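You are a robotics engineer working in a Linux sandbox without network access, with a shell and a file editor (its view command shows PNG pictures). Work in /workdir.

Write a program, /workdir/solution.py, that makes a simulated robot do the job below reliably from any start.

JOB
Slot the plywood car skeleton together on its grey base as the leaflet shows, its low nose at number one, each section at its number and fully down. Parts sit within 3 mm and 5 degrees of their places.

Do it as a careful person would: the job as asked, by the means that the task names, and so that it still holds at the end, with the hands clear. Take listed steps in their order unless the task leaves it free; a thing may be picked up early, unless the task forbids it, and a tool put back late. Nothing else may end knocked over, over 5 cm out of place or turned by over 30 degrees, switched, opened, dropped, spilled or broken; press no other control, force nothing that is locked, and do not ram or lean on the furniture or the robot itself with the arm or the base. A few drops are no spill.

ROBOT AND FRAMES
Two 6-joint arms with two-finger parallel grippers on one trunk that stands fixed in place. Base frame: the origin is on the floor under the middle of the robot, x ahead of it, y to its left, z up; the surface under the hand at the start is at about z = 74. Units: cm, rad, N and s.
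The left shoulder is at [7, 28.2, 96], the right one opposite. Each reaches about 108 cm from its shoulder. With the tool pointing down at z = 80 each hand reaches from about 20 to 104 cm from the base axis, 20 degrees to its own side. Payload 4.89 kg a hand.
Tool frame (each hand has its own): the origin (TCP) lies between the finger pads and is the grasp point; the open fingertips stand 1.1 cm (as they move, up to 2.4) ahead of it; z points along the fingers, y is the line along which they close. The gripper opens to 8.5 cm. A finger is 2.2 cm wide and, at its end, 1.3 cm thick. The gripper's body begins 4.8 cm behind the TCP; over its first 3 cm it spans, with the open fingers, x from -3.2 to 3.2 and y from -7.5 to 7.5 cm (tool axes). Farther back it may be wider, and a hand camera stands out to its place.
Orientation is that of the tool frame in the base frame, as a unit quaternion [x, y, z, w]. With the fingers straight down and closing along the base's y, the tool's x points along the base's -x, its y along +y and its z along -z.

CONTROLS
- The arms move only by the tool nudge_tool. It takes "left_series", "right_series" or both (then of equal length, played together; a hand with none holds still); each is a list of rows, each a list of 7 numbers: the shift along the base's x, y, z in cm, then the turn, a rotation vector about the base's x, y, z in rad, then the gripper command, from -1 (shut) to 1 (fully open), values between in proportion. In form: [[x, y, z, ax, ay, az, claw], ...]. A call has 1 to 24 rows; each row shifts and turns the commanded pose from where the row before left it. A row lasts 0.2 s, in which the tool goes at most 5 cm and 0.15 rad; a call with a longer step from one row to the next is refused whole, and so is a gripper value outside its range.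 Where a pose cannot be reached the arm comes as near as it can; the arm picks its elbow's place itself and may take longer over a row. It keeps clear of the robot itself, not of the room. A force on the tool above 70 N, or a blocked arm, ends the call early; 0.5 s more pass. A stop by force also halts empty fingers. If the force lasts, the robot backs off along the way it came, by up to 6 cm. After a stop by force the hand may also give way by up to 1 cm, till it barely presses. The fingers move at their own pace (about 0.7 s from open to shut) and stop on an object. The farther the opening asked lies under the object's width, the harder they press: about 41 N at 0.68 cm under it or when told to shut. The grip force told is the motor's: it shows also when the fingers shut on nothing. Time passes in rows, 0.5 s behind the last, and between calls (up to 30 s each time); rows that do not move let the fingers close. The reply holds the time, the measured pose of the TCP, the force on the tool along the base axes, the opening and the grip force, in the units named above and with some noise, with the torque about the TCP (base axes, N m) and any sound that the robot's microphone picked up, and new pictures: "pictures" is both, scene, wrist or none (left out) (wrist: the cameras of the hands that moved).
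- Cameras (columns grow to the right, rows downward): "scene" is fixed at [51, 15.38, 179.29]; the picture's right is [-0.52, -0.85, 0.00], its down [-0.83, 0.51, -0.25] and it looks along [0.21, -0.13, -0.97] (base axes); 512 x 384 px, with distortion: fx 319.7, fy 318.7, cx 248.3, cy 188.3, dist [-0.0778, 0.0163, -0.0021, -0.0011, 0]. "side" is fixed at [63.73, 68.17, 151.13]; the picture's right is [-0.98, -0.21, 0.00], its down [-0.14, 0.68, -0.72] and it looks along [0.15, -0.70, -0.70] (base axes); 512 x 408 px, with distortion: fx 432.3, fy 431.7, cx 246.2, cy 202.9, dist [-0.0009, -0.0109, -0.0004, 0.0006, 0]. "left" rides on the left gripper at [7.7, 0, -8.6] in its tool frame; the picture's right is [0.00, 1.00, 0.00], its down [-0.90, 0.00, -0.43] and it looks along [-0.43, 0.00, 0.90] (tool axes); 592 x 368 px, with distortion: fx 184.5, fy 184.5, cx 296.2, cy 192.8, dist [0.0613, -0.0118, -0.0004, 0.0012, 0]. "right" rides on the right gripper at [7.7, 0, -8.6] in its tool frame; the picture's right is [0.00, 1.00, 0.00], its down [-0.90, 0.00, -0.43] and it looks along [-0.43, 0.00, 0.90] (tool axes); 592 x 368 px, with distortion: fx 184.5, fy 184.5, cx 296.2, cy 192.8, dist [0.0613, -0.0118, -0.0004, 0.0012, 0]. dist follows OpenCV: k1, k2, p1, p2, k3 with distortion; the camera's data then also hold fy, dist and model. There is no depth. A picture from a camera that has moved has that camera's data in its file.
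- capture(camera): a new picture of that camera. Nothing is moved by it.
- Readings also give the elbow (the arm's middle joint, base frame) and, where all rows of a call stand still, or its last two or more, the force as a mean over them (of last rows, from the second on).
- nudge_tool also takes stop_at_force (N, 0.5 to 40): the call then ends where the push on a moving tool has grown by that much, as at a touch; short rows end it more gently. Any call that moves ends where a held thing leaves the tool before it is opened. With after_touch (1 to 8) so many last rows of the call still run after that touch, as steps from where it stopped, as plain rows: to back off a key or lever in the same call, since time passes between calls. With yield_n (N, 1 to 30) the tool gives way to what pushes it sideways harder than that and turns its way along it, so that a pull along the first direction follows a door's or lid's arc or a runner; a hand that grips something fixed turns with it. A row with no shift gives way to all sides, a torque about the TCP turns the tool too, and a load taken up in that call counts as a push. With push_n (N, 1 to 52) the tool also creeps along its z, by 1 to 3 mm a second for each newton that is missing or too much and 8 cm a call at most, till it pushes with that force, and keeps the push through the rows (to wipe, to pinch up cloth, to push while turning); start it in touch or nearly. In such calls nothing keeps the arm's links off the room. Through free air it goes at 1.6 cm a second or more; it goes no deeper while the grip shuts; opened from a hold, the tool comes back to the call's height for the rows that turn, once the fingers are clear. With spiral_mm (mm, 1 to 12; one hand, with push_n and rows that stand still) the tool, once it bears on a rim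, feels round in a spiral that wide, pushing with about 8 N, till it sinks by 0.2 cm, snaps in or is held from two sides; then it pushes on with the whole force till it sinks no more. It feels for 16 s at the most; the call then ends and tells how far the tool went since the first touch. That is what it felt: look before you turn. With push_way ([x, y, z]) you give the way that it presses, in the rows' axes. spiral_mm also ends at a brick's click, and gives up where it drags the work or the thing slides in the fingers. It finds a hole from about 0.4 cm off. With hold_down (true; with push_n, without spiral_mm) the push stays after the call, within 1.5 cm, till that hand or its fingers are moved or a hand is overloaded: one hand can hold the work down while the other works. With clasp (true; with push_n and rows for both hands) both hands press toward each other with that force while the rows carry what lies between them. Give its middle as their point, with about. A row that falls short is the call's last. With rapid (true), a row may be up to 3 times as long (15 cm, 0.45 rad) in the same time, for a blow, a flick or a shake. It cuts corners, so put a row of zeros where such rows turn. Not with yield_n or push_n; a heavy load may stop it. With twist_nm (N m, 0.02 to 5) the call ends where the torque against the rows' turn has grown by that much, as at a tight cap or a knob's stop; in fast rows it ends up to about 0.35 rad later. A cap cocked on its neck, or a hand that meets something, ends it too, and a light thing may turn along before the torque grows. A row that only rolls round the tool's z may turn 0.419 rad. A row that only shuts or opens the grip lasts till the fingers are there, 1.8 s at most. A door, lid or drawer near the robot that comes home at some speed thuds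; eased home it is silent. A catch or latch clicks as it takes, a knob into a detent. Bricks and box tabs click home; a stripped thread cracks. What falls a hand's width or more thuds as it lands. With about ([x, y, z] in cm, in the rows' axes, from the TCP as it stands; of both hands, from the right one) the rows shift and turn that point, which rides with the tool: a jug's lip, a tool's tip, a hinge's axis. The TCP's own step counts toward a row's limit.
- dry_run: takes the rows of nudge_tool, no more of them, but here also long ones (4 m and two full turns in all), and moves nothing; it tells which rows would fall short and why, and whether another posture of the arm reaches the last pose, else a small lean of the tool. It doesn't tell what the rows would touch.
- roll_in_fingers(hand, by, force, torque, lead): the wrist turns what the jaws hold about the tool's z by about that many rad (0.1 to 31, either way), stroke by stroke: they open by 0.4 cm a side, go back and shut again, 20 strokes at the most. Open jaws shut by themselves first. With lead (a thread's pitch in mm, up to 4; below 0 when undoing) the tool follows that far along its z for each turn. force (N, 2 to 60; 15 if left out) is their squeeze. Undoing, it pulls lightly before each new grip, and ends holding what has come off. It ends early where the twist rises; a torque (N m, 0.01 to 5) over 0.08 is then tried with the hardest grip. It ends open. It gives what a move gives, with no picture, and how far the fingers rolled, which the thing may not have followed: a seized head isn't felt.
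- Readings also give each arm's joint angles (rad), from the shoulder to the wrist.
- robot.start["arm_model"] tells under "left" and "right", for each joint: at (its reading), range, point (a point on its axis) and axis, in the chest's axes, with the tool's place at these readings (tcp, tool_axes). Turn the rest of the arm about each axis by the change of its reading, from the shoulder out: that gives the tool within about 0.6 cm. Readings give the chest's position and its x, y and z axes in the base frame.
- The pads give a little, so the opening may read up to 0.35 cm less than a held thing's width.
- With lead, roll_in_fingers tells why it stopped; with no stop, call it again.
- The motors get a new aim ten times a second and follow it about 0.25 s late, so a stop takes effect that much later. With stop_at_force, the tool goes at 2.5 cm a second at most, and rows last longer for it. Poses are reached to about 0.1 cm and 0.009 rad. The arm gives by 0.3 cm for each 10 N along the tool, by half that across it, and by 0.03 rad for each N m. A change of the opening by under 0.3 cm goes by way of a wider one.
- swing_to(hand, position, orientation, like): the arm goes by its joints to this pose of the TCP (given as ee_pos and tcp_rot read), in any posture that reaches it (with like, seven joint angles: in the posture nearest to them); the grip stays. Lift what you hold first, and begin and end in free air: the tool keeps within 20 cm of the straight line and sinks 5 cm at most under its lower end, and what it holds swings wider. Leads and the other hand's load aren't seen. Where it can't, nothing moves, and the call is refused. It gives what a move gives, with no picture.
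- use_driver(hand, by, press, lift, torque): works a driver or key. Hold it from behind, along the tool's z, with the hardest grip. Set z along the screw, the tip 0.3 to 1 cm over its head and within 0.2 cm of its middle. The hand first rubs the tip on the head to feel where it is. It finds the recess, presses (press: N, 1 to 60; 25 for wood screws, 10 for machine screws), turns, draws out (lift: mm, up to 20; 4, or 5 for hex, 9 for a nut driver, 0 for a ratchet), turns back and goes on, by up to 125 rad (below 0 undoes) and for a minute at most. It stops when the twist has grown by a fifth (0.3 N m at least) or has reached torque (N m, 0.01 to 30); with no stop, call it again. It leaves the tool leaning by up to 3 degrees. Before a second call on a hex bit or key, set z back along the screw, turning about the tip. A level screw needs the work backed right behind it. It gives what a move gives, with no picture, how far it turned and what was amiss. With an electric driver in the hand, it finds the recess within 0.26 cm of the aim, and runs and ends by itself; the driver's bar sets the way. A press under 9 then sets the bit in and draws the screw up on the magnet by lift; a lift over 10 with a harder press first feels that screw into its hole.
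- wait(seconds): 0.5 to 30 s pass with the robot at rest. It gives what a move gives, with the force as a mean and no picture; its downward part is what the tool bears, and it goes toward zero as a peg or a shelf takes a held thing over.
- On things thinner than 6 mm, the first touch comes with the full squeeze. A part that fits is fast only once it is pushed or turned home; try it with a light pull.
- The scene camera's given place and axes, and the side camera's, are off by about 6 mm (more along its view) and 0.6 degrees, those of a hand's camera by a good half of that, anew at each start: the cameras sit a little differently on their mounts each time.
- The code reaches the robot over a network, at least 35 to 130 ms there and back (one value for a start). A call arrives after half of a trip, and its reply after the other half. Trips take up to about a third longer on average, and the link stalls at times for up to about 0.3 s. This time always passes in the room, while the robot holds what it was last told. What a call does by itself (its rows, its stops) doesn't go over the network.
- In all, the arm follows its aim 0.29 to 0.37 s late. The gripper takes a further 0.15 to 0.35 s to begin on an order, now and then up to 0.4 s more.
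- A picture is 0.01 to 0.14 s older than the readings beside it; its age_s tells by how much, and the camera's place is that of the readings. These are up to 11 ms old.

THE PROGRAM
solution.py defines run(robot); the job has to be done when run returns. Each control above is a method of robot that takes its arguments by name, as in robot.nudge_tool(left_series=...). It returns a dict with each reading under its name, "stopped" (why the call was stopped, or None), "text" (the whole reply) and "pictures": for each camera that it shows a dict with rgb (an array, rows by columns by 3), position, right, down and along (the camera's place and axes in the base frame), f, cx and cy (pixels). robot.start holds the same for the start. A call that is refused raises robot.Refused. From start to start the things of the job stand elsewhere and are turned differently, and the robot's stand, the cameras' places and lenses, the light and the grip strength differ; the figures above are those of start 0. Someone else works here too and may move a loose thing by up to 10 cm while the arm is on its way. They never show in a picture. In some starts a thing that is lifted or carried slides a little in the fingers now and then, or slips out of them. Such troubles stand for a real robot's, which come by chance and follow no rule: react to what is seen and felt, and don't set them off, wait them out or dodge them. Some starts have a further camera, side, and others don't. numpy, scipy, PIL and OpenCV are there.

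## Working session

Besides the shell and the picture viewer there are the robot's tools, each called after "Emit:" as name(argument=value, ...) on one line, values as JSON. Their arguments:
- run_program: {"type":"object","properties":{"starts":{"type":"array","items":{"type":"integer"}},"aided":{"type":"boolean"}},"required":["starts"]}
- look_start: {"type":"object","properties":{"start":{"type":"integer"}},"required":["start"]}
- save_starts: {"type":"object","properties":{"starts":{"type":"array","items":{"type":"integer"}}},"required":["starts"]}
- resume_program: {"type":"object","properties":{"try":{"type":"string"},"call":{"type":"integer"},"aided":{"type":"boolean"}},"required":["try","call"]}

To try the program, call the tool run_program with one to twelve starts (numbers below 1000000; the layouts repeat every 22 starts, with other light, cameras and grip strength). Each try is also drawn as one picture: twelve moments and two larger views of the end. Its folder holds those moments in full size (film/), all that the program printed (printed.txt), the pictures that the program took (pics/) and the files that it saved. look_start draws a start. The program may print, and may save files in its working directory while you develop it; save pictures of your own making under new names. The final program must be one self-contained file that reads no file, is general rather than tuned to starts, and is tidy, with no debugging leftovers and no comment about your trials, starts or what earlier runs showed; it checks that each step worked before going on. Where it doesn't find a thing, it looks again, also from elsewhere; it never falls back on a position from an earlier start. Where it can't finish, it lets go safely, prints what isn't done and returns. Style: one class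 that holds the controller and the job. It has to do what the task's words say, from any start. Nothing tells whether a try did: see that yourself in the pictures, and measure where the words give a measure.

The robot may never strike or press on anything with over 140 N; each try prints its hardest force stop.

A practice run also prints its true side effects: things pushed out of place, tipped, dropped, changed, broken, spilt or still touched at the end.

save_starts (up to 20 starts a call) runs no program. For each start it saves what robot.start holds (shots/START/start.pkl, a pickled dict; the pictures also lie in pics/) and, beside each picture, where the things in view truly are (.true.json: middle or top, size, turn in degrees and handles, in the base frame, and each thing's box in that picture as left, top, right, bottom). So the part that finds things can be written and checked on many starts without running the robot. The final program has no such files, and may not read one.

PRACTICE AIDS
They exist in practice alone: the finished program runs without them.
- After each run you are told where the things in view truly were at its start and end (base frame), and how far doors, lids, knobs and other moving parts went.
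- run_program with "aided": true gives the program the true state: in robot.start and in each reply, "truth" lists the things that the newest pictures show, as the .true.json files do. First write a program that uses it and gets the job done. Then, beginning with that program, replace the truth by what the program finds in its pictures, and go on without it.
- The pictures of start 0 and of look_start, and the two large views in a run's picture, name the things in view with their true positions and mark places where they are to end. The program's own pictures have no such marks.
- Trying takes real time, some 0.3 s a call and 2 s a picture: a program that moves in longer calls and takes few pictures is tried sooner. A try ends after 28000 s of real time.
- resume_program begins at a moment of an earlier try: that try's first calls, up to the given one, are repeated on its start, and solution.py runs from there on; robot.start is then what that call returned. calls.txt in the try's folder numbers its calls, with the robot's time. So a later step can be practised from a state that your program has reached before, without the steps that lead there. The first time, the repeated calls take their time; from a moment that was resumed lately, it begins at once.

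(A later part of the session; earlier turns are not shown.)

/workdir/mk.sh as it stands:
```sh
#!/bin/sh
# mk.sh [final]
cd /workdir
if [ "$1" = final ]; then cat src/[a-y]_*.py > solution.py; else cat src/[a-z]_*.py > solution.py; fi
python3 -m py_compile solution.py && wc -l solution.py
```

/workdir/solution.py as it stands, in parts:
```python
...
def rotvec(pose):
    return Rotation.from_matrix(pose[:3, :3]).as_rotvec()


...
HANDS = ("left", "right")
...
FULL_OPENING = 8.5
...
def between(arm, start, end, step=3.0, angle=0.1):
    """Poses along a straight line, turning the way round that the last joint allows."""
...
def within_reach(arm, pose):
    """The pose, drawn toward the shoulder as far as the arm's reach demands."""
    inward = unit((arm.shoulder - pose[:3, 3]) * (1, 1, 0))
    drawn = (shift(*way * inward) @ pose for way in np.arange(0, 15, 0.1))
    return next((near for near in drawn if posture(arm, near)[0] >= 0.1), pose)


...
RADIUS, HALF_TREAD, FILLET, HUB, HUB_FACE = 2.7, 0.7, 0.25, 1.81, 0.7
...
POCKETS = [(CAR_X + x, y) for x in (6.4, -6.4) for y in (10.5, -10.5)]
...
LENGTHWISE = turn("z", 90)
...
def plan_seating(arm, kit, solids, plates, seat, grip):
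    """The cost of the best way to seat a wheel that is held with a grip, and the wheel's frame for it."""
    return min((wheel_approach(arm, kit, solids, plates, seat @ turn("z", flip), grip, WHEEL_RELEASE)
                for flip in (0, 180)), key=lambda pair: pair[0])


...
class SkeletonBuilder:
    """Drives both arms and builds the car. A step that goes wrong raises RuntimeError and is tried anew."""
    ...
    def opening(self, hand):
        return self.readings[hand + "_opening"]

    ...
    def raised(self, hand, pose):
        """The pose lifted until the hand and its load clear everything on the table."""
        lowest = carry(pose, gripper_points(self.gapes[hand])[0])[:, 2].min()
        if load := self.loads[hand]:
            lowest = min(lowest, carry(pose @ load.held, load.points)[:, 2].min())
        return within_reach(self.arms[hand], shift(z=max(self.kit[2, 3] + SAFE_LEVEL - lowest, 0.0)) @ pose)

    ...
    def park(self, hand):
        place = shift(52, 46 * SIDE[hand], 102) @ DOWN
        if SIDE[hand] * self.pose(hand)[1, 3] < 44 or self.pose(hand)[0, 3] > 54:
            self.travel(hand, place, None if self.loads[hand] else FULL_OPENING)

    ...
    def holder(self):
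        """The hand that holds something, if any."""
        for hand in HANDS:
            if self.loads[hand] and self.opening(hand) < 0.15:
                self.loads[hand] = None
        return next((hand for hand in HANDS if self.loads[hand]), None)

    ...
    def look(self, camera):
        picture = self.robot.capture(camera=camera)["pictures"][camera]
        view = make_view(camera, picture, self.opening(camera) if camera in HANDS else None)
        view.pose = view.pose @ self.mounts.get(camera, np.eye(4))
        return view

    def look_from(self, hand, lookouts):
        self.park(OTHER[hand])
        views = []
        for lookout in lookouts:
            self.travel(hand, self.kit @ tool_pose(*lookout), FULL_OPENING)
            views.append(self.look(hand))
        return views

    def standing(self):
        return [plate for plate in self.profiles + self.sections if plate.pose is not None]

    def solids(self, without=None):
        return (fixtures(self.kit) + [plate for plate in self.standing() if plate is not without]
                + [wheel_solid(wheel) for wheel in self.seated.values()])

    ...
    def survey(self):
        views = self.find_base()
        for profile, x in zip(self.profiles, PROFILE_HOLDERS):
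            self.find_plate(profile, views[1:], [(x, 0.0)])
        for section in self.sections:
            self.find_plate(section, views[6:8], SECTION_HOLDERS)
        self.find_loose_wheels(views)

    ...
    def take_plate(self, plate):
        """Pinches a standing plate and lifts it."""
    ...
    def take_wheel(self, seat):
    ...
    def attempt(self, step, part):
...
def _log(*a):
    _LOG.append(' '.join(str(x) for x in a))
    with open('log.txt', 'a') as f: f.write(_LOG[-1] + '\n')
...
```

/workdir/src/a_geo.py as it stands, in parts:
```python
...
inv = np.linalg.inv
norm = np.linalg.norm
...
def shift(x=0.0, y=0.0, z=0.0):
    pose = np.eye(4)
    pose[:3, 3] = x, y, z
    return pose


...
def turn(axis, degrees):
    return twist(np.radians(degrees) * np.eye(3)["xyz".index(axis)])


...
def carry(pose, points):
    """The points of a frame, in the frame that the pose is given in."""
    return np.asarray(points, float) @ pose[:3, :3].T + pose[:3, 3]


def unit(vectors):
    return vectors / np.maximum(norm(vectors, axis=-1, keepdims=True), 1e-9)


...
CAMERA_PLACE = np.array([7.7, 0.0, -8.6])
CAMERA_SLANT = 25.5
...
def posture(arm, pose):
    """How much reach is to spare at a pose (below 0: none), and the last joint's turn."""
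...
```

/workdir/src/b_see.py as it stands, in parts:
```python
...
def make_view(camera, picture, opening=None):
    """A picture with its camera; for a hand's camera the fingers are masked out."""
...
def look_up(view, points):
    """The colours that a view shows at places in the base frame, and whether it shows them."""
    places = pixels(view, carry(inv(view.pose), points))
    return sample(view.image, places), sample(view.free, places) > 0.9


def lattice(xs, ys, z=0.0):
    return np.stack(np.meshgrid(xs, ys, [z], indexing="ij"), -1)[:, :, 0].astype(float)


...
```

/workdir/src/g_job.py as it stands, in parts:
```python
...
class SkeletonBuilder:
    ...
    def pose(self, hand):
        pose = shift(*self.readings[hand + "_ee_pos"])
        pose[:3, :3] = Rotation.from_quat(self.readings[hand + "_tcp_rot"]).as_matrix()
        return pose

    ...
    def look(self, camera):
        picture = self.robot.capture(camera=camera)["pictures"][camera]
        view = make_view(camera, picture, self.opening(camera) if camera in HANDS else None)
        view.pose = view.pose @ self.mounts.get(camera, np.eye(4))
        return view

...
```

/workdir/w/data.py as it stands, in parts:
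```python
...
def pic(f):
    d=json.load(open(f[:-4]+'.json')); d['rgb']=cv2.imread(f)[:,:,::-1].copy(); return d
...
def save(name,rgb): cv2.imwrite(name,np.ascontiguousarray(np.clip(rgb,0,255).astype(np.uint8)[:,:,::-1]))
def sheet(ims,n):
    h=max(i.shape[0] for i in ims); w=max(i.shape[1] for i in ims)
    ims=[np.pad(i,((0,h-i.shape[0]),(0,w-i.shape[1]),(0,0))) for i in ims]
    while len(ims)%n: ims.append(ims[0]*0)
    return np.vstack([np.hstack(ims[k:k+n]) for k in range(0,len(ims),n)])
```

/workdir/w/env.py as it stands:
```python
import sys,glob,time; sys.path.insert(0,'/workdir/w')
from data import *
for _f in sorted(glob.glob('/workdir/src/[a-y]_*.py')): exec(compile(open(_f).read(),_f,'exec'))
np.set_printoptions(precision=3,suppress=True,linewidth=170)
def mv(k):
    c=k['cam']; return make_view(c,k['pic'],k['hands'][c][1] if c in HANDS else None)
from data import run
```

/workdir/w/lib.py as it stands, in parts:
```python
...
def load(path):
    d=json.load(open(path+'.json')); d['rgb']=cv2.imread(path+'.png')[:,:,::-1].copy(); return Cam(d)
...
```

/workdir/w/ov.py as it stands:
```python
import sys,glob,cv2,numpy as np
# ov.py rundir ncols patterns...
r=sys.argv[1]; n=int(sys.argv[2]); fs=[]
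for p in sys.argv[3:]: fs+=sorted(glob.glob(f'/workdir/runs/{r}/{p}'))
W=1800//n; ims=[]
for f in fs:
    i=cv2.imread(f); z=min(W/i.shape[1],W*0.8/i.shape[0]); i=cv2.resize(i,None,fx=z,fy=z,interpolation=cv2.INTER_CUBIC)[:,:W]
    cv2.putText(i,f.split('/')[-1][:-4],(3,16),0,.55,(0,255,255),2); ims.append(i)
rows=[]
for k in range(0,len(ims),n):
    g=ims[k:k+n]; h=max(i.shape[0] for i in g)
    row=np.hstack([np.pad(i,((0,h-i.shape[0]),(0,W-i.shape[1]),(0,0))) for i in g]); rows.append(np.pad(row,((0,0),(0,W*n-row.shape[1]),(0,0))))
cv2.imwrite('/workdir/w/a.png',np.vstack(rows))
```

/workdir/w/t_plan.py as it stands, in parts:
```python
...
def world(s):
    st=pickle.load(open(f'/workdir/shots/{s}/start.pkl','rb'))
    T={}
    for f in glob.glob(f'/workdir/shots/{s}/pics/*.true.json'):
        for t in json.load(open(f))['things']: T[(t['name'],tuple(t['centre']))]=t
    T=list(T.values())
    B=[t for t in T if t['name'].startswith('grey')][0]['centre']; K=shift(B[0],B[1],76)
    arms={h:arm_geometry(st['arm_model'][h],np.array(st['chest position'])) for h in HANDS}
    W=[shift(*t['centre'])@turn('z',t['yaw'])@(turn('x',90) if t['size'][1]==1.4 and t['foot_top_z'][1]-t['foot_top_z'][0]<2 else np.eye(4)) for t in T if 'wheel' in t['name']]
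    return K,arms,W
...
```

```bash
cd /workdir && echo ----12; grep -n -B9 "!! take_wheel" runs/013_start12/log.txt | cut -c1-250; echo; grep -h -oE "o0\.[0-9]+" runs/013_start*/log.txt | sort | uniq -c | sort -k2 | awk '{printf "%s:%s ", $2,$1}'
```

```text
----12
256-#165 capture right
257-   fit_wheel  share 0.67 moved [-0.05 -0.06 -0.11] [ 0.29  0.   -0.72] at [ 10.33 -15.31   1.4 ] x[-0.203, 0.964, 0.173] y[-0.978, -0.208, 0.011] (0.0s)
258-#166 t315 R n2 d[-0.02  0.01  0.14] r0.015 g7.2  -> [ 10.11 -15.57  16.28] F[-0.3, 0.0, -1.0] T[0.01, 0.01, -0.01] o7.2
259-#167 t319 R n18 d[ 0.64  0.17 -8.87] r0.000 g7.2 {'stop_at_force': 5} -> [ 10.94 -15.36   7.4 ] F[0.9, -0.8, 1.0] T[0.01, 0.02, -0.02] o7.2
260-#168 capture right
261-   fit_wheel  share 0.73 moved [0.1  0.12 0.18] [1.59 0.   1.31] at [ 10.2  -15.27   1.59] x[-0.225, 0.959, 0.174] y[-0.972, -0.234, 0.034] (0.0s)
262-#169 t321 R n3 d[-0.3   0.01  0.2 ] r0.035 g7.2  -> [ 10.58 -15.42   7.66] F[0.6, 0.3, 0.3] T[0.0, 0.02, 0.01] o7.2
263-#170 t322 R n5 d[ 0.06  0.07 -2.26] r0.000 g7.2 {'stop_at_force': 5} -> [ 10.58 -15.37   5.58] F[-0.2, 0.0, 1.3] T[0.09, 0.03, 0.01] o7.2
264-#171 t324 R n6 d[ 0.06  0.02 -2.98] r0.000 g7.2 {'stop_at_force': 5} -> [ 10.56 -15.39   5.56] F[0.7, -0.7, 1.3] T[0.07, 0.07, 0.02] o7.2 stopped in row 3 (right hand): the force on the tool changed by as much as was asked; the commanded pose now
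265:!! take_wheel RuntimeError('the fingers met something on their way down')
--
294-#186 capture right
295-   fit_wheel  share 0.67 moved [0.05 0.03 0.13] [1.12 0.   1.32] at [ 10.24 -15.29   1.63] x[-0.228, 0.958, 0.174] y[-0.972, -0.235, 0.021] (0.0s)
296-#187 t356 R n3 d[-0.44 -0.25  0.12] r0.037 g7.2  -> [  9.76 -15.83  16.34] F[0.3, 0.0, -0.1] T[0.03, 0.02, -0.03] o7.19
297-#188 t360 R n18 d[ 0.92  0.47 -8.69] r0.000 g7.2 {'stop_at_force': 5} -> [ 10.58 -15.3    7.84] F[-0.3, -0.5, -0.3] T[0.0, 0.0, 0.02] o7.19
298-#189 capture right
299-   fit_wheel  share 0.71 moved [0.02 0.07 0.06] [0.9  0.   0.03] at [ 10.17 -15.29   1.7 ] x[-0.228, 0.958, 0.174] y[-0.971, -0.238, 0.036] (0.0s)
300-#190 t361 R n2 d[ 0.04 -0.07 -0.13] r0.012 g7.2  -> [ 10.65 -15.42   7.61] F[-0.9, -0.1, -0.9] T[-0.01, 0.01, 0.01] o7.19
301-#191 t363 R n5 d[-0.04  0.04 -2.1 ] r0.000 g7.2 {'stop_at_force': 5} -> [ 10.64 -15.33   5.57] F[-0.2, -0.1, -0.1] T[0.01, -0.01, 0.02] o7.19
302-#192 t364 R n6 d[-0.03 -0.05 -2.86] r0.000 g7.2 {'stop_at_force': 5} -> [ 10.64 -15.35   5.53] F[0.0, -0.2, 0.7] T[0.05, 0.01, 0.01] o7.19 stopped in row 3 (right hand): the force on the tool changed by as much as was asked; the commanded pose no
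303:!! take_wheel RuntimeError('the fingers met something on their way down')
--
325-   fit_wheel  share 0.24 moved [ 0.01 -0.34 -0.02] [0.1  0.   9.35] at [ 1.84 -2.49  2.68] x[-0.162, 0.987, 0.0] y[-0.987, -0.162, 0.002] (0.1s)
326-   fit_wheel  share 0.38 moved [-0.06 -0.27 -0.24] [-0.36  0.   -2.2 ] at [-3.23 -2.06  2.46] x[0.038, 0.999, 0.0] y[-0.999, 0.038, -0.006] (0.1s)
327-   fit_wheel  share 0.19 moved [-0.04 -0.39  0.29] [ 0.04  0.   12.24] at [  0.89 -11.04   2.99] x[-0.212, 0.977, 0.0] y[-0.977, -0.212, 0.001] (0.1s)
328-   fit_wheel  share 0.73 moved [ 0.61 -0.13  0.06] [-0.73 -0.   -0.6 ] at [-5.37 10.61  2.76] x[0.011, 1.0, 0.0] y[-1.0, 0.011, -0.013] (0.1s)
329-== place_wheel (-5.4, -10.5)
330-== take_wheel
331-#207 t397 R n11 d[30.19 30.99 -9.68] r0.457 g7.2  -> [ 10.27 -15.75  16.13] F[0.2, 0.1, 0.1] T[0.01, 0.03, 0.0] o7.22
332-#208 capture right
333-   fit_wheel  share 0.58 moved [-0.   -0.04 -0.04] [0.71 0.   0.16] at [ 10.31 -15.28   1.46] x[-0.208, 0.963, 0.174] y[-0.977, -0.214, 0.017] (0.0s)
334:!! take_wheel RuntimeError('the wheel was not where it had been')
--
363-#224 capture right
364-   fit_wheel  share 0.65 moved [ 0.02 -0.01  0.01] [ 0.83 -0.    0.61] at [ 10.3  -15.28   1.5 ] x[-0.215, 0.961, 0.174] y[-0.975, -0.221, 0.017] (0.0s)
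365-#225 t430 R n2 d[-0.38 -0.05 -0.15] r0.015 g7.2  -> [  9.92 -15.66  16.29] F[0.5, 0.4, 0.5] T[-0.03, 0.01, 0.01] o7.18
366-#226 t435 R n18 d[ 0.8   0.29 -8.78] r0.000 g7.2 {'stop_at_force': 5} -> [ 10.68 -15.28   7.55] F[0.4, -0.7, -0.5] T[-0.03, 0.03, -0.02] o7.18
367-#227 capture right
368-   fit_wheel  share 0.77 moved [0.06 0.12 0.17] [1.4  0.   0.89] at [ 10.18 -15.28   1.67] x[-0.23, 0.957, 0.174] y[-0.97, -0.24, 0.038] (0.0s)
369-#228 t436 R n2 d[-0.06 -0.08  0.13] r0.029 g7.2  -> [ 10.61 -15.35   7.61] F[-0.5, -0.1, -0.4] T[0.0, -0.01, 0.01] o7.18
370-#229 t438 R n5 d[ 0.01 -0.01 -2.13] r0.000 g7.2 {'stop_at_force': 5} -> [ 10.6  -15.28   5.58] F[0.1, 0.5, 2.3] T[0.09, 0.06, -0.03] o7.18
371-#230 t439 R n6 d[ 0.03 -0.08 -2.9 ] r0.000 g7.2 {'stop_at_force': 5} -> [ 10.58 -15.31   5.55] F[-0.5, -0.1, 1.6] T[0.07, 0.04, 0.0] o7.18 stopped in row 3 (right hand): the force on the tool changed by as much as was asked; the commanded pose no
372:!! take_wheel RuntimeError('the fingers met something on their way down')

o0.01:1 o0.35:8 o0.36:9 o0.37:64 o0.38:61 o0.39:248 o0.4:261 o0.41:210 o0.42:121 o0.43:55 o0.44:17 
```

```bash
cd /workdir && sed -n '298,312p' runs/013_start11/log.txt | cut -c1-330; grep -n "blocked" runs/013_start11/log.txt | head -3 | cut -c1-420; grep -n "blocked" runs/013_start11/calls.txt | head -2 | cut -c1-700; sed -n '/!! take_wheel/,$p' runs/013_start12/log.txt | grep -n -B12 -m1 -E "g0.0 " | cut -c1-220; ls runs/013_start12/ | grep ov_ | sed -n '20,45p' | tr '\n' ' '; python3 w/ov.py 013_start12 4 'ov_165*' 'ov_168*' 'ov_227*' ../013_start11/'ov_167*'
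```

```text
#181 t345 R n24 d[ 46.8   28.07 -10.25] r2.664 g7.2  -> [26.75 -8.27 15.54] F[1.0, -0.8, -0.3] T[-0.01, 0.0, 0.02] o7.21
#182 t346 R n1 d[0. 0. 0.] r0.000 g7.2  -> [26.75 -8.3  15.53] F[-0.21, 0.0, -0.01] T[0.01, 0.0, -0.02] o7.21
#183 capture right
   fit_wheel  share 0.83 moved [-0.04 -0.04 -0.05] [ 0.12 -0.    0.05] at [27.18 -7.98 -1.29] x[0.5, -0.866, 0.003] y[-0.007, -0.001, 1.0] (0.0s)
#184 t352 R n21 d[  0.04   0.09 -10.08] r0.000 g7.2 {'stop_at_force': 5} -> [26.78 -8.5   5.55] F[0.3, -0.4, 0.0] T[-0.02, 0.02, -0.01] o7.21
#185 capture right
   fit_wheel  share 0.89 moved [ 0.04 -0.02  0.06] [ 0.2  -0.   -0.01] at [27.15 -8.04 -1.3 ] x[0.5, -0.866, 0.003] y[-0.01, -0.003, 1.0] (0.0s)
#186 t354 R n5 d[-0.02  0.23 -2.31] r0.000 g7.2 {'stop_at_force': 5} -> [26.78 -8.24  3.3 ] F[0.2, -0.6, -0.6] T[0.01, 0.02, 0.01] o7.21
#187 t356 R n6 d[-0.02 -0.03 -2.86] r0.000 g7.2 {'stop_at_force': 5} -> [27.18 -8.67  3.6 ] F[0.1, 0.0, -0.8] T[0.05, -0.01, -0.02] o7.21 the right forearm leant on something, up to 77 N hardest press of base, trunk or arm so far: 77 N stops so far: 1 stopped in row 6 (right hand): the arm was blocked (forearm on something outsi
!! take_wheel RuntimeError('stopped in row 6 (right hand): the arm was blocked (forearm on something outside); the commanded pose is now the measured one')
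!! place_wheel RuntimeError('stopped in row 6 (right hand): the arm was blocked (forearm on something outside); the commanded pose is now the measured one')
#188 t358 L n3 d[0. 0. 0.] r0.000 g8.5  -> [ 3.25 29.41 19.34] F[-0.23, 0.06, 0.06] T[0.0, 0.01, 0.01] o8.53 hardest press of base, trunk or arm so far: 77 N stops so far: 1
#189 t360 R n5 d[ 0.    0.   12.11] r0.000 g7.2  -> [26.95 -8.76 15.52] F[0.16, 0.27, 0.31] T[0.03, -0.02, 0.03] o7.21 hardest press of base, trunk or arm so far: 77 N stops so far: 1
#190 t363 L n10 d[-23.35  26.05   6.65] r0.172 g8.5  -> [-20.52  55.24  26.04] F[-0.6, -0.6, 1.0] T[-0.01, 0.04, 0.01] o8.53 hardest press of base, trunk or arm so far: 77 N stops so far: 1
#191 t368 R n23 d[-19.52   8.78   5.88] r2.746 g8.5  -> [ 7.58  0.03 21.81] F[0.0, -0.7, 0.4] T[0.02, 0.0, 0.01] o8.52 hardest press of base, trunk or arm so far: 77 N stops so far: 1
306:#187 t356 R n6 d[-0.02 -0.03 -2.86] r0.000 g7.2 {'stop_at_force': 5} -> [27.18 -8.67  3.6 ] F[0.1, 0.0, -0.8] T[0.05, -0.01, -0.02] o7.21 the right forearm leant on something, up to 77 N hardest press of base, trunk or arm so far: 77 N stops so far: 1 stopped in row 6 (right hand): the arm was blocked (forearm on something outside); the commanded pose is now the measured one
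307:!! take_wheel RuntimeError('stopped in row 6 (right hand): the arm was blocked (forearm on something outside); the commanded pose is now the measured one')
308:!! place_wheel RuntimeError('stopped in row 6 (right hand): the arm was blocked (forearm on something outside); the commanded pose is now the measured one')
133-   fit_wheel  share 0.79 moved [ 0.45 -0.18 -0.06] [-1.06  0.   -1.04] at [-5.32 10.45  2.64] x[0.018, 1.0, 0.0] y[-1.0, 0.018, -0.019] (0.1s)
134-== place_wheel (-5.4, -10.5)
135-== take_wheel
136-#245 t474 R n11 d[30.19 30.85 -9.72] r0.458 g7.2  -> [ 10.28 -15.51  16.54] F[-0.4, 0.9, -0.1] T[0.0, -0.04, 0.01] o7.21
137-#246 capture right
138-   fit_wheel  share 0.62 moved [-0.01 -0.07 -0.1 ] [ 0.1 -0.  -0.2] at [ 10.35 -15.27   1.39] x[-0.2, 0.964, 0.174] y[-0.979, -0.204, 0.007] (0.0s)
139-#247 t478 R n19 d[ 0.47  0.14 -9.13] r0.000 g7.2 {'stop_at_force': 5} -> [ 10.66 -15.52   7.29] F[0.1, -0.1, -0.6] T[0.05, 0.02, -0.02] o7.21
140-#248 capture right
141-   fit_wheel  share 0.69 moved [0.05 0.16 0.22] [ 1.86 -0.    1.5 ] at [ 10.19 -15.29   1.62] x[-0.226, 0.959, 0.174] y[-0.971, -0.235, 0.035] (0.0s)
142-#249 t480 R n3 d[-0.03  0.15  0.34] r0.043 g7.2  -> [ 10.58 -15.42   7.68] F[0.8, 0.7, -0.2] T[-0.03, 0.0, 0.0] o7.21
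143-#250 t482 R n5 d[ 0.05  0.05 -2.25] r0.000 g7.2 {'stop_at_force': 5} -> [ 10.71 -15.29   5.37] F[-0.3, 0.5, -0.5] T[0.0, -0.01, 0.0] o7.21
144-#251 t484 R n6 d[-0.08 -0.08 -2.74] r0.000 g7.2 {'stop_at_force': 5} -> [ 10.56 -15.37   2.61] F[-0.9, -0.5, 0.2] T[0.0, 0.02, 0.01] o7.21
145:#252 t486 R n1 d[0. 0. 0.] r0.000 g0.0  -> [ 10.57 -15.36   2.65] F[0.1, 0.25, 1.66] T[-0.02, -0.04, -0.03] o5.4
ov_144_20_wheel.jpg ov_151_21_wheel.jpg ov_154_22_wheel.jpg ov_161_23_wheel.jpg ov_165_24_wheel.jpg ov_168_25_wheel.jpg ov_186_26_wheel.jpg ov_189_27_wheel.jpg ov_208_28_wheel.jpg ov_224_29_wheel.jpg ov_227_30_wheel.jpg ov_246_31_wheel.jpg ov_248_32_wheel.jpg ov_255_33_wheel.jpg ov_259_34_wheel.jpg ov_266_35_wheel.jpg ov_268_36_standing.jpg ov_277_37_facing.jpg ov_280_38_facing.jpg ov_283_39_facing.jpg ov_290_40_standing.jpg ov_298_41_facing.jpg ov_301_42_facing.jpg ov_306_43_facing.jpg ov_313_44_standing.jpg ov_320_45_facing.jpg 
```

View /workdir/w/a.png

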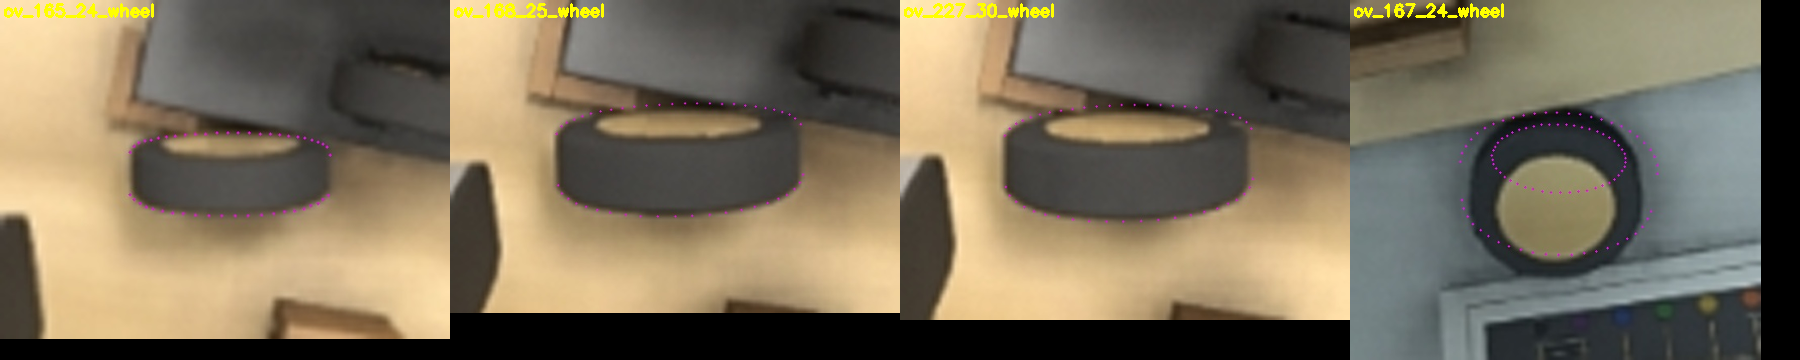

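```bash
cd /workdir
cat w/kin.py | head -60; cat w/data.py; python3 - <<'E'
import pickle,glob,numpy as np
np.set_printoptions(precision=2,suppress=True,linewidth=160)
f=sorted(glob.glob('/workdir/shots/*/start.pkl'))[0]
s=pickle.load(open(f,'rb'))
for k,v in s['arm_model']['right'].items(): print(k, np.array(v).round(2).tolist() if not isinstance(v,str) else v)
st=pickle.load(open('/workdir/runs/013_start11/state.pkl','rb')); print(st['arms'], st['kit'][:3,3])
E
sed -n '187p' runs/013_start11/calls.txt | cut -c1-400; ls runs/013_start11/film
```

```text
import sys; sys.path.insert(0,'/workdir/w')
from lib import *
from motion import yawR
d=pickle.load(open('/workdir/shots/0/start.pkl','rb'))
def arm(h):
    m=d['arm_model'][h]; P=np.array(m['point']); A=np.array(m['axis'])
    n=A[1]; flat=lambda v: v-(v@n)*n
    d5=(P[6]-P[5])@A[5]; W=P[5]+d5*A[5]
    T=np.array(m['tool_axes'])
    a=np.sign(d5)*A[5]
    return dict(S=P[0]+np.array(d['chest position']),c=(W-P[0])@n,L=np.linalg.norm(flat(P[3]-P[1]))+np.linalg.norm(flat(P[4]-P[3])),d5=abs(d5),d6=np.linalg.norm(W-m['tcp']),sg=np.sign(np.cross(n,T[2])@a))
ARM={h:arm(h) for h in('left','right')}
def slack(h,p,R):
    k=ARM[h]; z=R.apply([0,0,1]); W=np.array(p)-k['d6']*z-k['S']
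    az=np.arctan2(W[1],W[0])-np.arcsin(k['c']/np.hypot(*W[:2])); n=np.array([-np.sin(az),np.cos(az),0])
    a=k['sg']*np.cross(n,z); s=np.linalg.norm(a); a/=s
    x=R.apply([1,0,0]); roll=np.arctan2(np.cross(-a,x)@z,-a@x)
    return k['L']-np.linalg.norm(W-k['c']*n-k['d5']*a),s,roll
if __name__=='__main__':
    print(ARM)
    for f in sorted(glob.glob('/workdir/runs/004_start0/*.pkl'))[:26:2]+sorted(glob.glob('/workdir/runs/003_start0/0[1-6]*.pkl'))[:0]:
        _,r=pickle.load(open(f,'rb')); h=f.split('_')[-1][:-4]
        q=r[h+'_joint angles']; L=np.sqrt(42.5**2+39.2**2+2*42.5*39.2*np.cos(q[3]))
        print(h,np.round(slack(h,r[h+'_ee_pos'],Rot.from_quat(r[h+'_tcp_rot'])),3),round(81.7-L,2),round(np.sin(q[5]),3),q[6],q[4])
    print('far profile, right hand; rows: grip y, cols lean')
    for X,Y in((92.6,0.5),(97.6,-4.5)):
      for gy,top in((-2.1,11.7),(-6.3,11.1),(-10.5,9.9),(-14.5,8.2)):
        print(X,gy,[round(slack('right',np.array([X,Y+gy,74.8+top-1.5+3.2])-2.4*yawR(90,l).apply([0,0,1]),yawR(90,l))[0],1) for l in range(0,70,10)])
    for X,Y in((93.2,19.5),(98.2,24.5)):
      for lift in (0,2,11.4):
        print('sec3',X,lift,[round(slack('left',np.array([X,Y,84.1-1.5+lift])-2.4*yawR(-90,l).apply([0,0,1]),yawR(-90,l))[0],1) for l in range(0,70,10)])
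import json,glob,cv2,numpy as np,pickle
STARTS=[1,3,8,12,14,18,2,4,6,16]
def pic(f):
    d=json.load(open(f[:-4]+'.json')); d['rgb']=cv2.imread(f)[:,:,::-1].copy(); return d
def run(s,name='007'):
    r=f'/workdir/runs/{name}_start{s}'
    m=json.load(open(r+'/meta.json'))
    fs=sorted(f for f in glob.glob(r+'/pics/*.png') if '/000_' not in f)
    assert len(fs)==len(m['meta'])
    for f,k in zip(fs,m['meta']): k['pic']=pic(f); k['file']=f
    B=[t for t in m['truth'] if t['name'].startswith('grey')][0]['centre']
    return m['meta'],m['truth'],np.array([B[0],B[1],76.])
def save(name,rgb): cv2.imwrite(name,np.ascontiguousarray(np.clip(rgb,0,255).astype(np.uint8)[:,:,::-1]))
def sheet(ims,n):
    h=max(i.shape[0] for i in ims); w=max(i.shape[1] for i in ims)
    ims=[np.pad(i,((0,h-i.shape[0]),(0,w-i.shape[1]),(0,0))) for i in ims]
    while len(ims)%n: ims.append(ims[0]*0)
    return np.vstack([np.hstack(ims[k:k+n]) for k in range(0,len(ims),n)])
at [0.2, 0.21, 0.0, 1.69, 1.9, 1.57, 0.2]
range [[-2.97, 2.97], [-1.66, 1.95], [0.0, 0.0], [0.03, 2.86], [-1.15, 4.76], [-2.97, 2.97], [-3.05, 3.05]]
point [[6.0, -42.0, 0.0], [3.21, -28.49, 0.0], [3.21, -28.49, 0.0], [14.61, -39.51, 41.55], [50.94, -32.0, 28.9], [48.37, -19.57, 28.9], [58.16, -17.54, 18.9]]
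axis [[0.0, 0.0, 1.0], [-0.2, 0.98, 0.0], [0.0, 0.0, 0.0], [-0.2, 0.98, 0.0], [0.2, -0.98, 0.0], [-0.98, -0.2, 0.0], [-0.0, 0.0, -1.0]]
187 356.5 s nudge_tool
00_0s.png
01_40s.png
02_67s.png
03_115s.png
04_168s.png
05_210s.png
06_296s.png
07_371s.png
08_526s.png
09_731s.png
10_815s.png
11_922s.pngTraceback (most recent call last):
  File "<stdin>", line 5, in <module>
numpy._core._exceptions._UFuncOutputCastingError: Cannot cast ufunc 'multiply' output from dtype('float64') to dtype('bool') with casting rule 'same_kind'
```

```bash
cd /workdir && cat > w/t_arm.py <<'E'
from env import *
import pickle
st=pickle.load(open('/workdir/runs/013_start11/state.pkl','rb'))
arm=st['arms']['right']; print(arm); kit=st['kit']
fs=sorted(glob.glob('/workdir/runs/013_start11/pics/*_right.png'))
print([f[-14:] for f in fs][25:45])
LENS=shift(*CAMERA_PLACE) @ turn("y", -CAMERA_SLANT) @ turn("z", 90)
for f in fs:
    v=make_view('right',pic(f)); T=v.pose@inv(LENS); p=(inv(kit)@T)[:3,3]
    if norm(p-(26.78,-8.5,5.55))<0.5:
        T=shift(z=-2)@T; print(f,T[:3,2])
        ahead=T[:3,2]; wrist=T[:3,3]-arm.tool*ahead-arm.shoulder
        heading=np.arctan2(wrist[1],wrist[0])-np.arcsin(arm.offset/np.hypot(*wrist[:2])); n=np.array([-np.sin(heading),np.cos(heading),0])
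        link=unit(arm.branch*np.cross(n,ahead)); P4=wrist-arm.offset*n-arm.wrist*link+arm.shoulder
        print('W',carry(inv(kit),wrist+arm.shoulder),'P4',carry(inv(kit),P4),posture(arm,T)); break
E
cd w && python3 t_arm.py
```

```text
namespace(shoulder=array([  5.99, -42.  ,  96.01]), offset=np.float64(13.395887999999998), length=np.float64(81.69945486850128), wrist=np.float64(9.994052), tool=np.float64(24.20400517153326), roll=3.05433, branch=np.float64(-1.0))
['/175_right.png', '/181_right.png', '/184_right.png', '/194_right.png', '/199_right.png', '/203_right.png', '/205_right.png', '/207_right.png', '/209_right.png', '/216_right.png', '/219_right.png', '/226_right.png', '/229_right.png', '/231_right.png', '/233_right.png', '/240_right.png', '/242_right.png', '/250_right.png', '/252_right.png', '/254_right.png']
/workdir/runs/013_start11/pics/219_right.png [ 0.563  0.326 -0.76 ]
W [ 13.169 -16.379  21.927] P4 [  5.693 -30.061  15.907] (np.float64(6.787209521503126), np.float64(2.764649761962422))
```

View /workdir/runs/013_start11/film/07_371s.png

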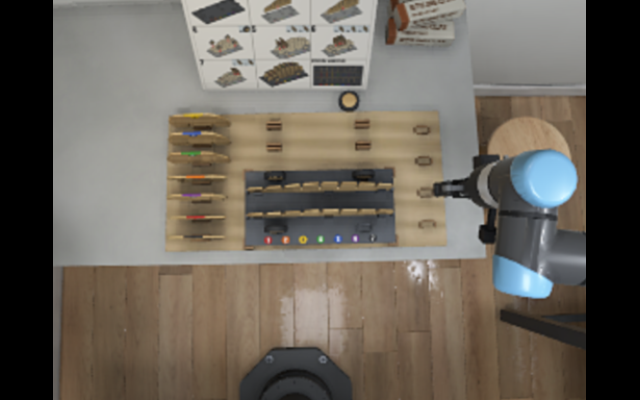

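```bash
cd /workdir && python3 - <<'E'
import json,glob,numpy as np
seen={}
for d in sorted(glob.glob('shots/*'),key=lambda s:int(s.split('/')[1])):
    T=[t for f in glob.glob(d+'/pics/*.true.json') for t in (lambda j: j if isinstance(j,list) else j.get('things',j))(json.load(open(f)))]
    B=[t for t in T if t['name'].startswith('grey')]
    if not B: continue
    b=np.array(B[0]['centre']); b[2]=76
    o={}
    for t in T:
        if not any(k in t['name'] for k in('wheel','plywood','grey','board')) and 'centre' in t: o[t['name']+str(round(t['centre'][1]))]=(t['name'][:22],(np.array(t['centre'])-b).round(0).tolist(),t.get('size'),t.get('turn',t.get('yaw')))
    print(d[6:],b[:2],*o.values())
print(T[0])
E
head -c 600 runs/013_start7/pics/*040*.json 2>/dev/null | head -20; ls runs/013_start7/pics | head -8
```

```text
0 [72.   0.5]
1 [77.  -4.5]
2 [72.   0.5]
3 [72.  -9.5]
4 [72.  10.5]
5 [72.   0.5]
6 [72.   5.5]
7 [72.  -4.5]
8 [72.  -4.5]
9 [72.   0.5]
10 [72.   0.5]
11 [72.  -9.5]
12 [72.   0.5]
13 [72.   0.5]
14 [72.  -9.5]
15 [72.  -9.5]
16 [72.   0.5]
17 [72.  -4.5]
18 [72.   5.5]
19 [72.   0.5]
{'name': 'wooden wheel disc', 'centre': [64.2, -34.8, 76.7], 'size': [5.4, 1.4, 5.4], 'yaw': 16.0, 'tilt': 0, 'foot_top_z': [74.0, 79.4], 'box': [241, 344, 268, 374]}
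000_left.json
000_left.png
000_right.json
000_right.png
000_scene.json
000_scene.png
000_side.json
000_side.png
```

```bash
cd /workdir/w && cat > t_leaf.py <<'E'
from env import *
import pickle
K={0:(72,.5),1:(77,-4.5),2:(72,.5),3:(72,-9.5),4:(72,10.5),5:(72,.5),6:(72,5.5),7:(72,-4.5),8:(72,-4.5),9:(72,.5),10:(72,.5),11:(72,-9.5),12:(72,.5),13:(72,.5),14:(72,-9.5),15:(72,-9.5),16:(72,.5),17:(72,-4.5),18:(72,5.5),19:(72,.5)}
ims=[]
for s,k in K.items():
    st=pickle.load(open(f'/workdir/shots/{s}/start.pkl','rb'))
    v=make_view('scene',st['pictures']['scene'])
    g=lattice(np.arange(55,-20,-0.3),np.arange(55,-50,-0.3),-2)+(*k,76)
    im=np.ascontiguousarray(look_up(v,g)[0])
    for x in (25,30,35): cv2.line(im,(0,int((55-x)/.3)),(12,int((55-x)/.3)),(255,0,0),1); im[int((55-x)/.3),::6]=(255,0,0)
    cv2.putText(im,str(s),(3,240),0,.6,(255,255,0),2); ims.append(im)
save('a.png',sheet(ims,5))
E
python3 t_leaf.py
```

```text
(no output)
```

View /workdir/w/a.png

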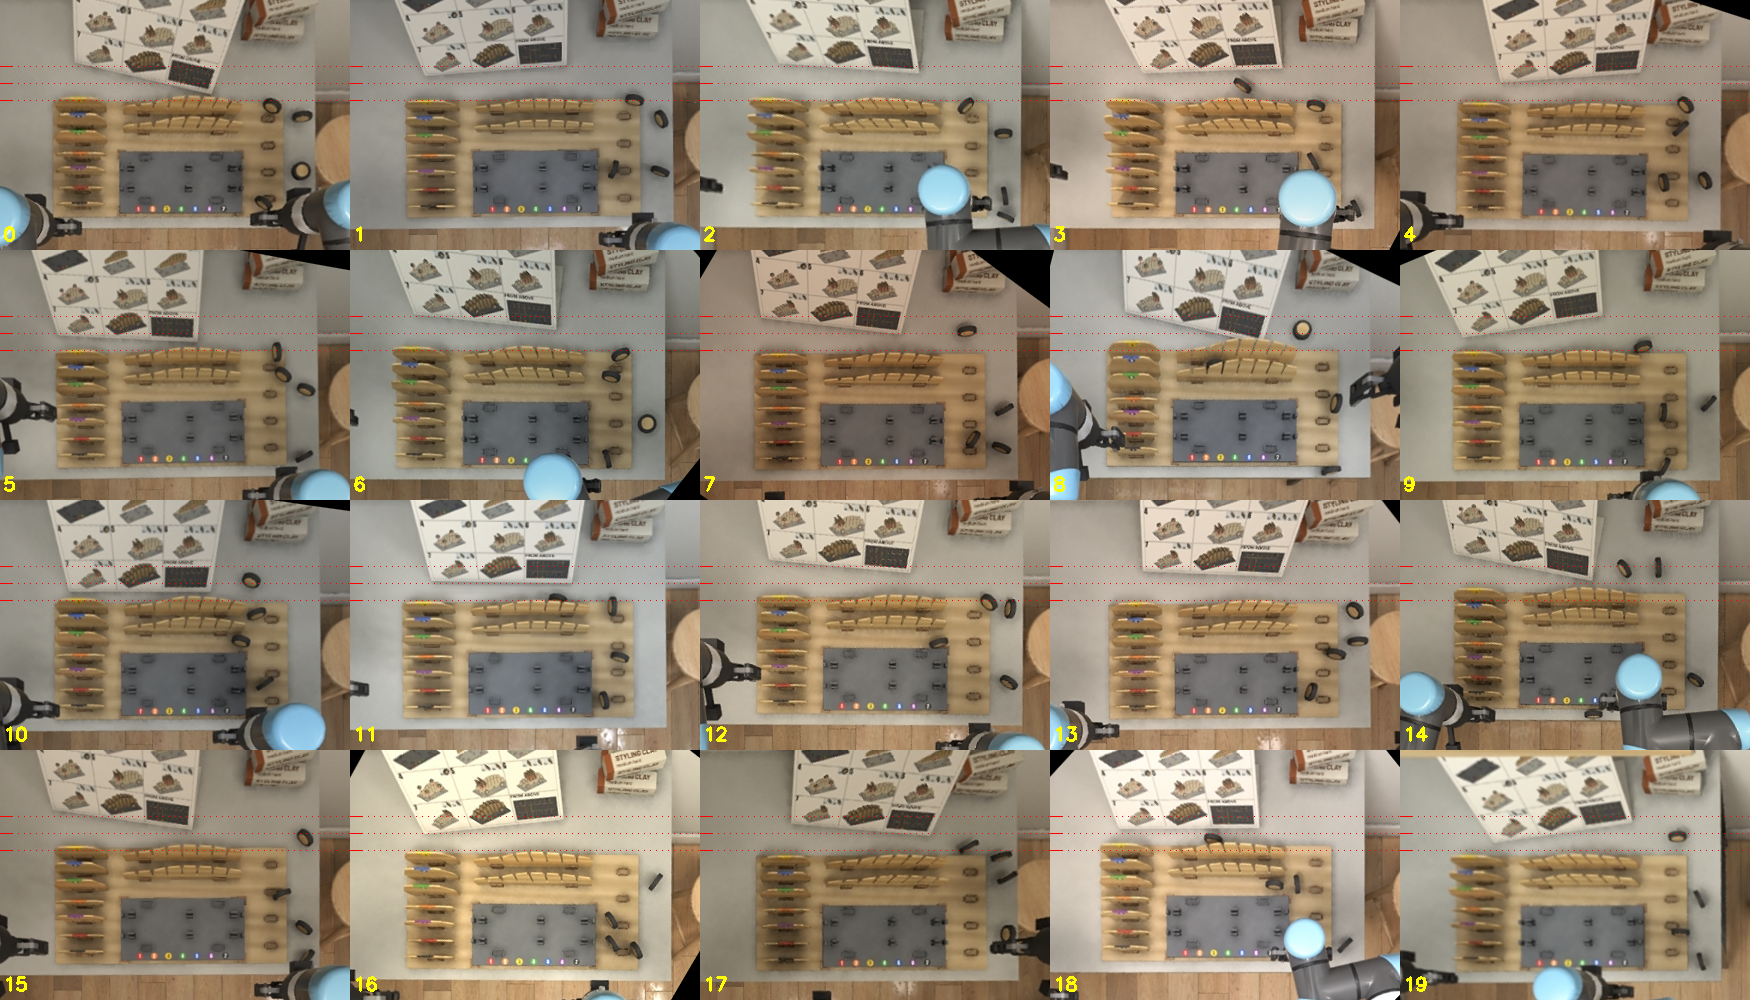

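```bash
cd /workdir && cat > src/zz_drops.txt <<'E'

# ---- dev: data on dropped parts
import pickle as _pk
def _round(place):
    out = []
    for az, el in ((0, 48), (0, 85), (55, 50), (-55, 50), (105, 55), (-105, 55)):
        a, e = np.radians((az, el))
        out.append((np.add(place, 31 * np.array([-np.cos(a) * np.cos(e), -np.sin(a) * np.cos(e), np.sin(e)])), az, 85 - el))
    return out
def _drop(b, hand, target, rng, tag, data, part=None):
    arm, start = b.arms[hand], b.pose(hand)
    top = b.raised(hand, start)
    way = [within_reach(arm, p) for p in between(arm, start, top, 3.0)]
    n0 = len(way)
    way += [b.raised(hand, p) for p in between(arm, top, b.raised(hand, target), 3.0, 0.14)]
    poses = [start] + way + [way[-1]] * 2
    steps = [np.append(e[:3, 3] - s[:3, 3], rotvec(e @ inv(s))) for s, e in zip(poses, poses[1:])]
    steps = [st / c for st in steps for c in [int(max(norm(st[:3]) / 4.95, norm(st[3:]) / 0.148)) + 1] for _ in range(c)]
    k = rng.integers(n0 - 2, len(steps) - 2)
    g = (b.opening(hand) + 0.6) / 4.25 - 1
    rows = [list(map(float, st)) + [-1.0 if i < k else float(g)] for i, st in enumerate(steps[:k + 5])]
    for f in range(0, len(rows), 24): b.readings = b.robot.nudge_tool(**{hand + '_series': rows[f:f + 24]})
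    place = carry(inv(b.kit), b.pose(hand)[:3, 3]) * (1, 1, 0)
    b.loads[hand] = None; b.gapes[hand] = FULL_OPENING
    for h in HANDS: b.park(h)
    views = [b.look('scene')]
    L = _round(place)
    views += b.look_from('left', [l for l in L if l[1] < 0] + [L[1]]) + b.look_from('right', [l for l in L if l[1] > 0] + [L[0]])
    for v in views: v.image = v.image.astype(np.uint8); v.free = v.free.astype(np.uint8)
    import copy
    data.append(dict(tag=tag, place=place, k=(k, n0, len(steps)), views=views, truth=b.robot.truth, kit=b.kit, arms=b.arms, plates=copy.deepcopy(b.profiles + b.sections), seated=dict(b.seated), loose=list(b.loose)))
    _pk.dump(data, open('drops.pkl', 'wb'))
def _build(b):
    rng = np.random.default_rng(int(abs(b.readings['left_ee_pos'][0]) * 1000))
    data = []
    b.survey()
    def plate(p):
        b.take_plate(p); h = b.holder(); l = b.loads[h]
        _drop(b, h, b.kit @ l.goal @ inv(l.held), rng, p.name, data)
    u = rng.random()
    if u < 0.7:
        if u < 0.35: plate(b.profiles[0])
        else: b.attempt(b.place_plate, b.profiles[0])
        plate(b.profiles[1])
    else:
        for p in b.profiles: b.attempt(b.place_plate, p)
        for pocket in POCKETS[:2]:
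            seat = b.kit @ shift(*pocket, RADIUS) @ LENGTHWISE
            b.take_wheel(seat); h = b.holder()
            _drop(b, h, plan_seating(b.arms[h], b.kit, b.solids(), b.standing(), seat, inv(b.loads[h].held))[1] @ inv(b.loads[h].held), rng, 'wheel', data)
    for i in rng.permutation(7)[:2 if u < 0.7 else 3]:
        try: plate(b.sections[i])
        except Exception as e: _log(_tb.format_exc()); break
SkeletonBuilder.build = _build
E
./mk.sh && cat src/zz_drops.txt >> solution.py && python3 -m py_compile solution.py
```

```text
1285 solution.py
```

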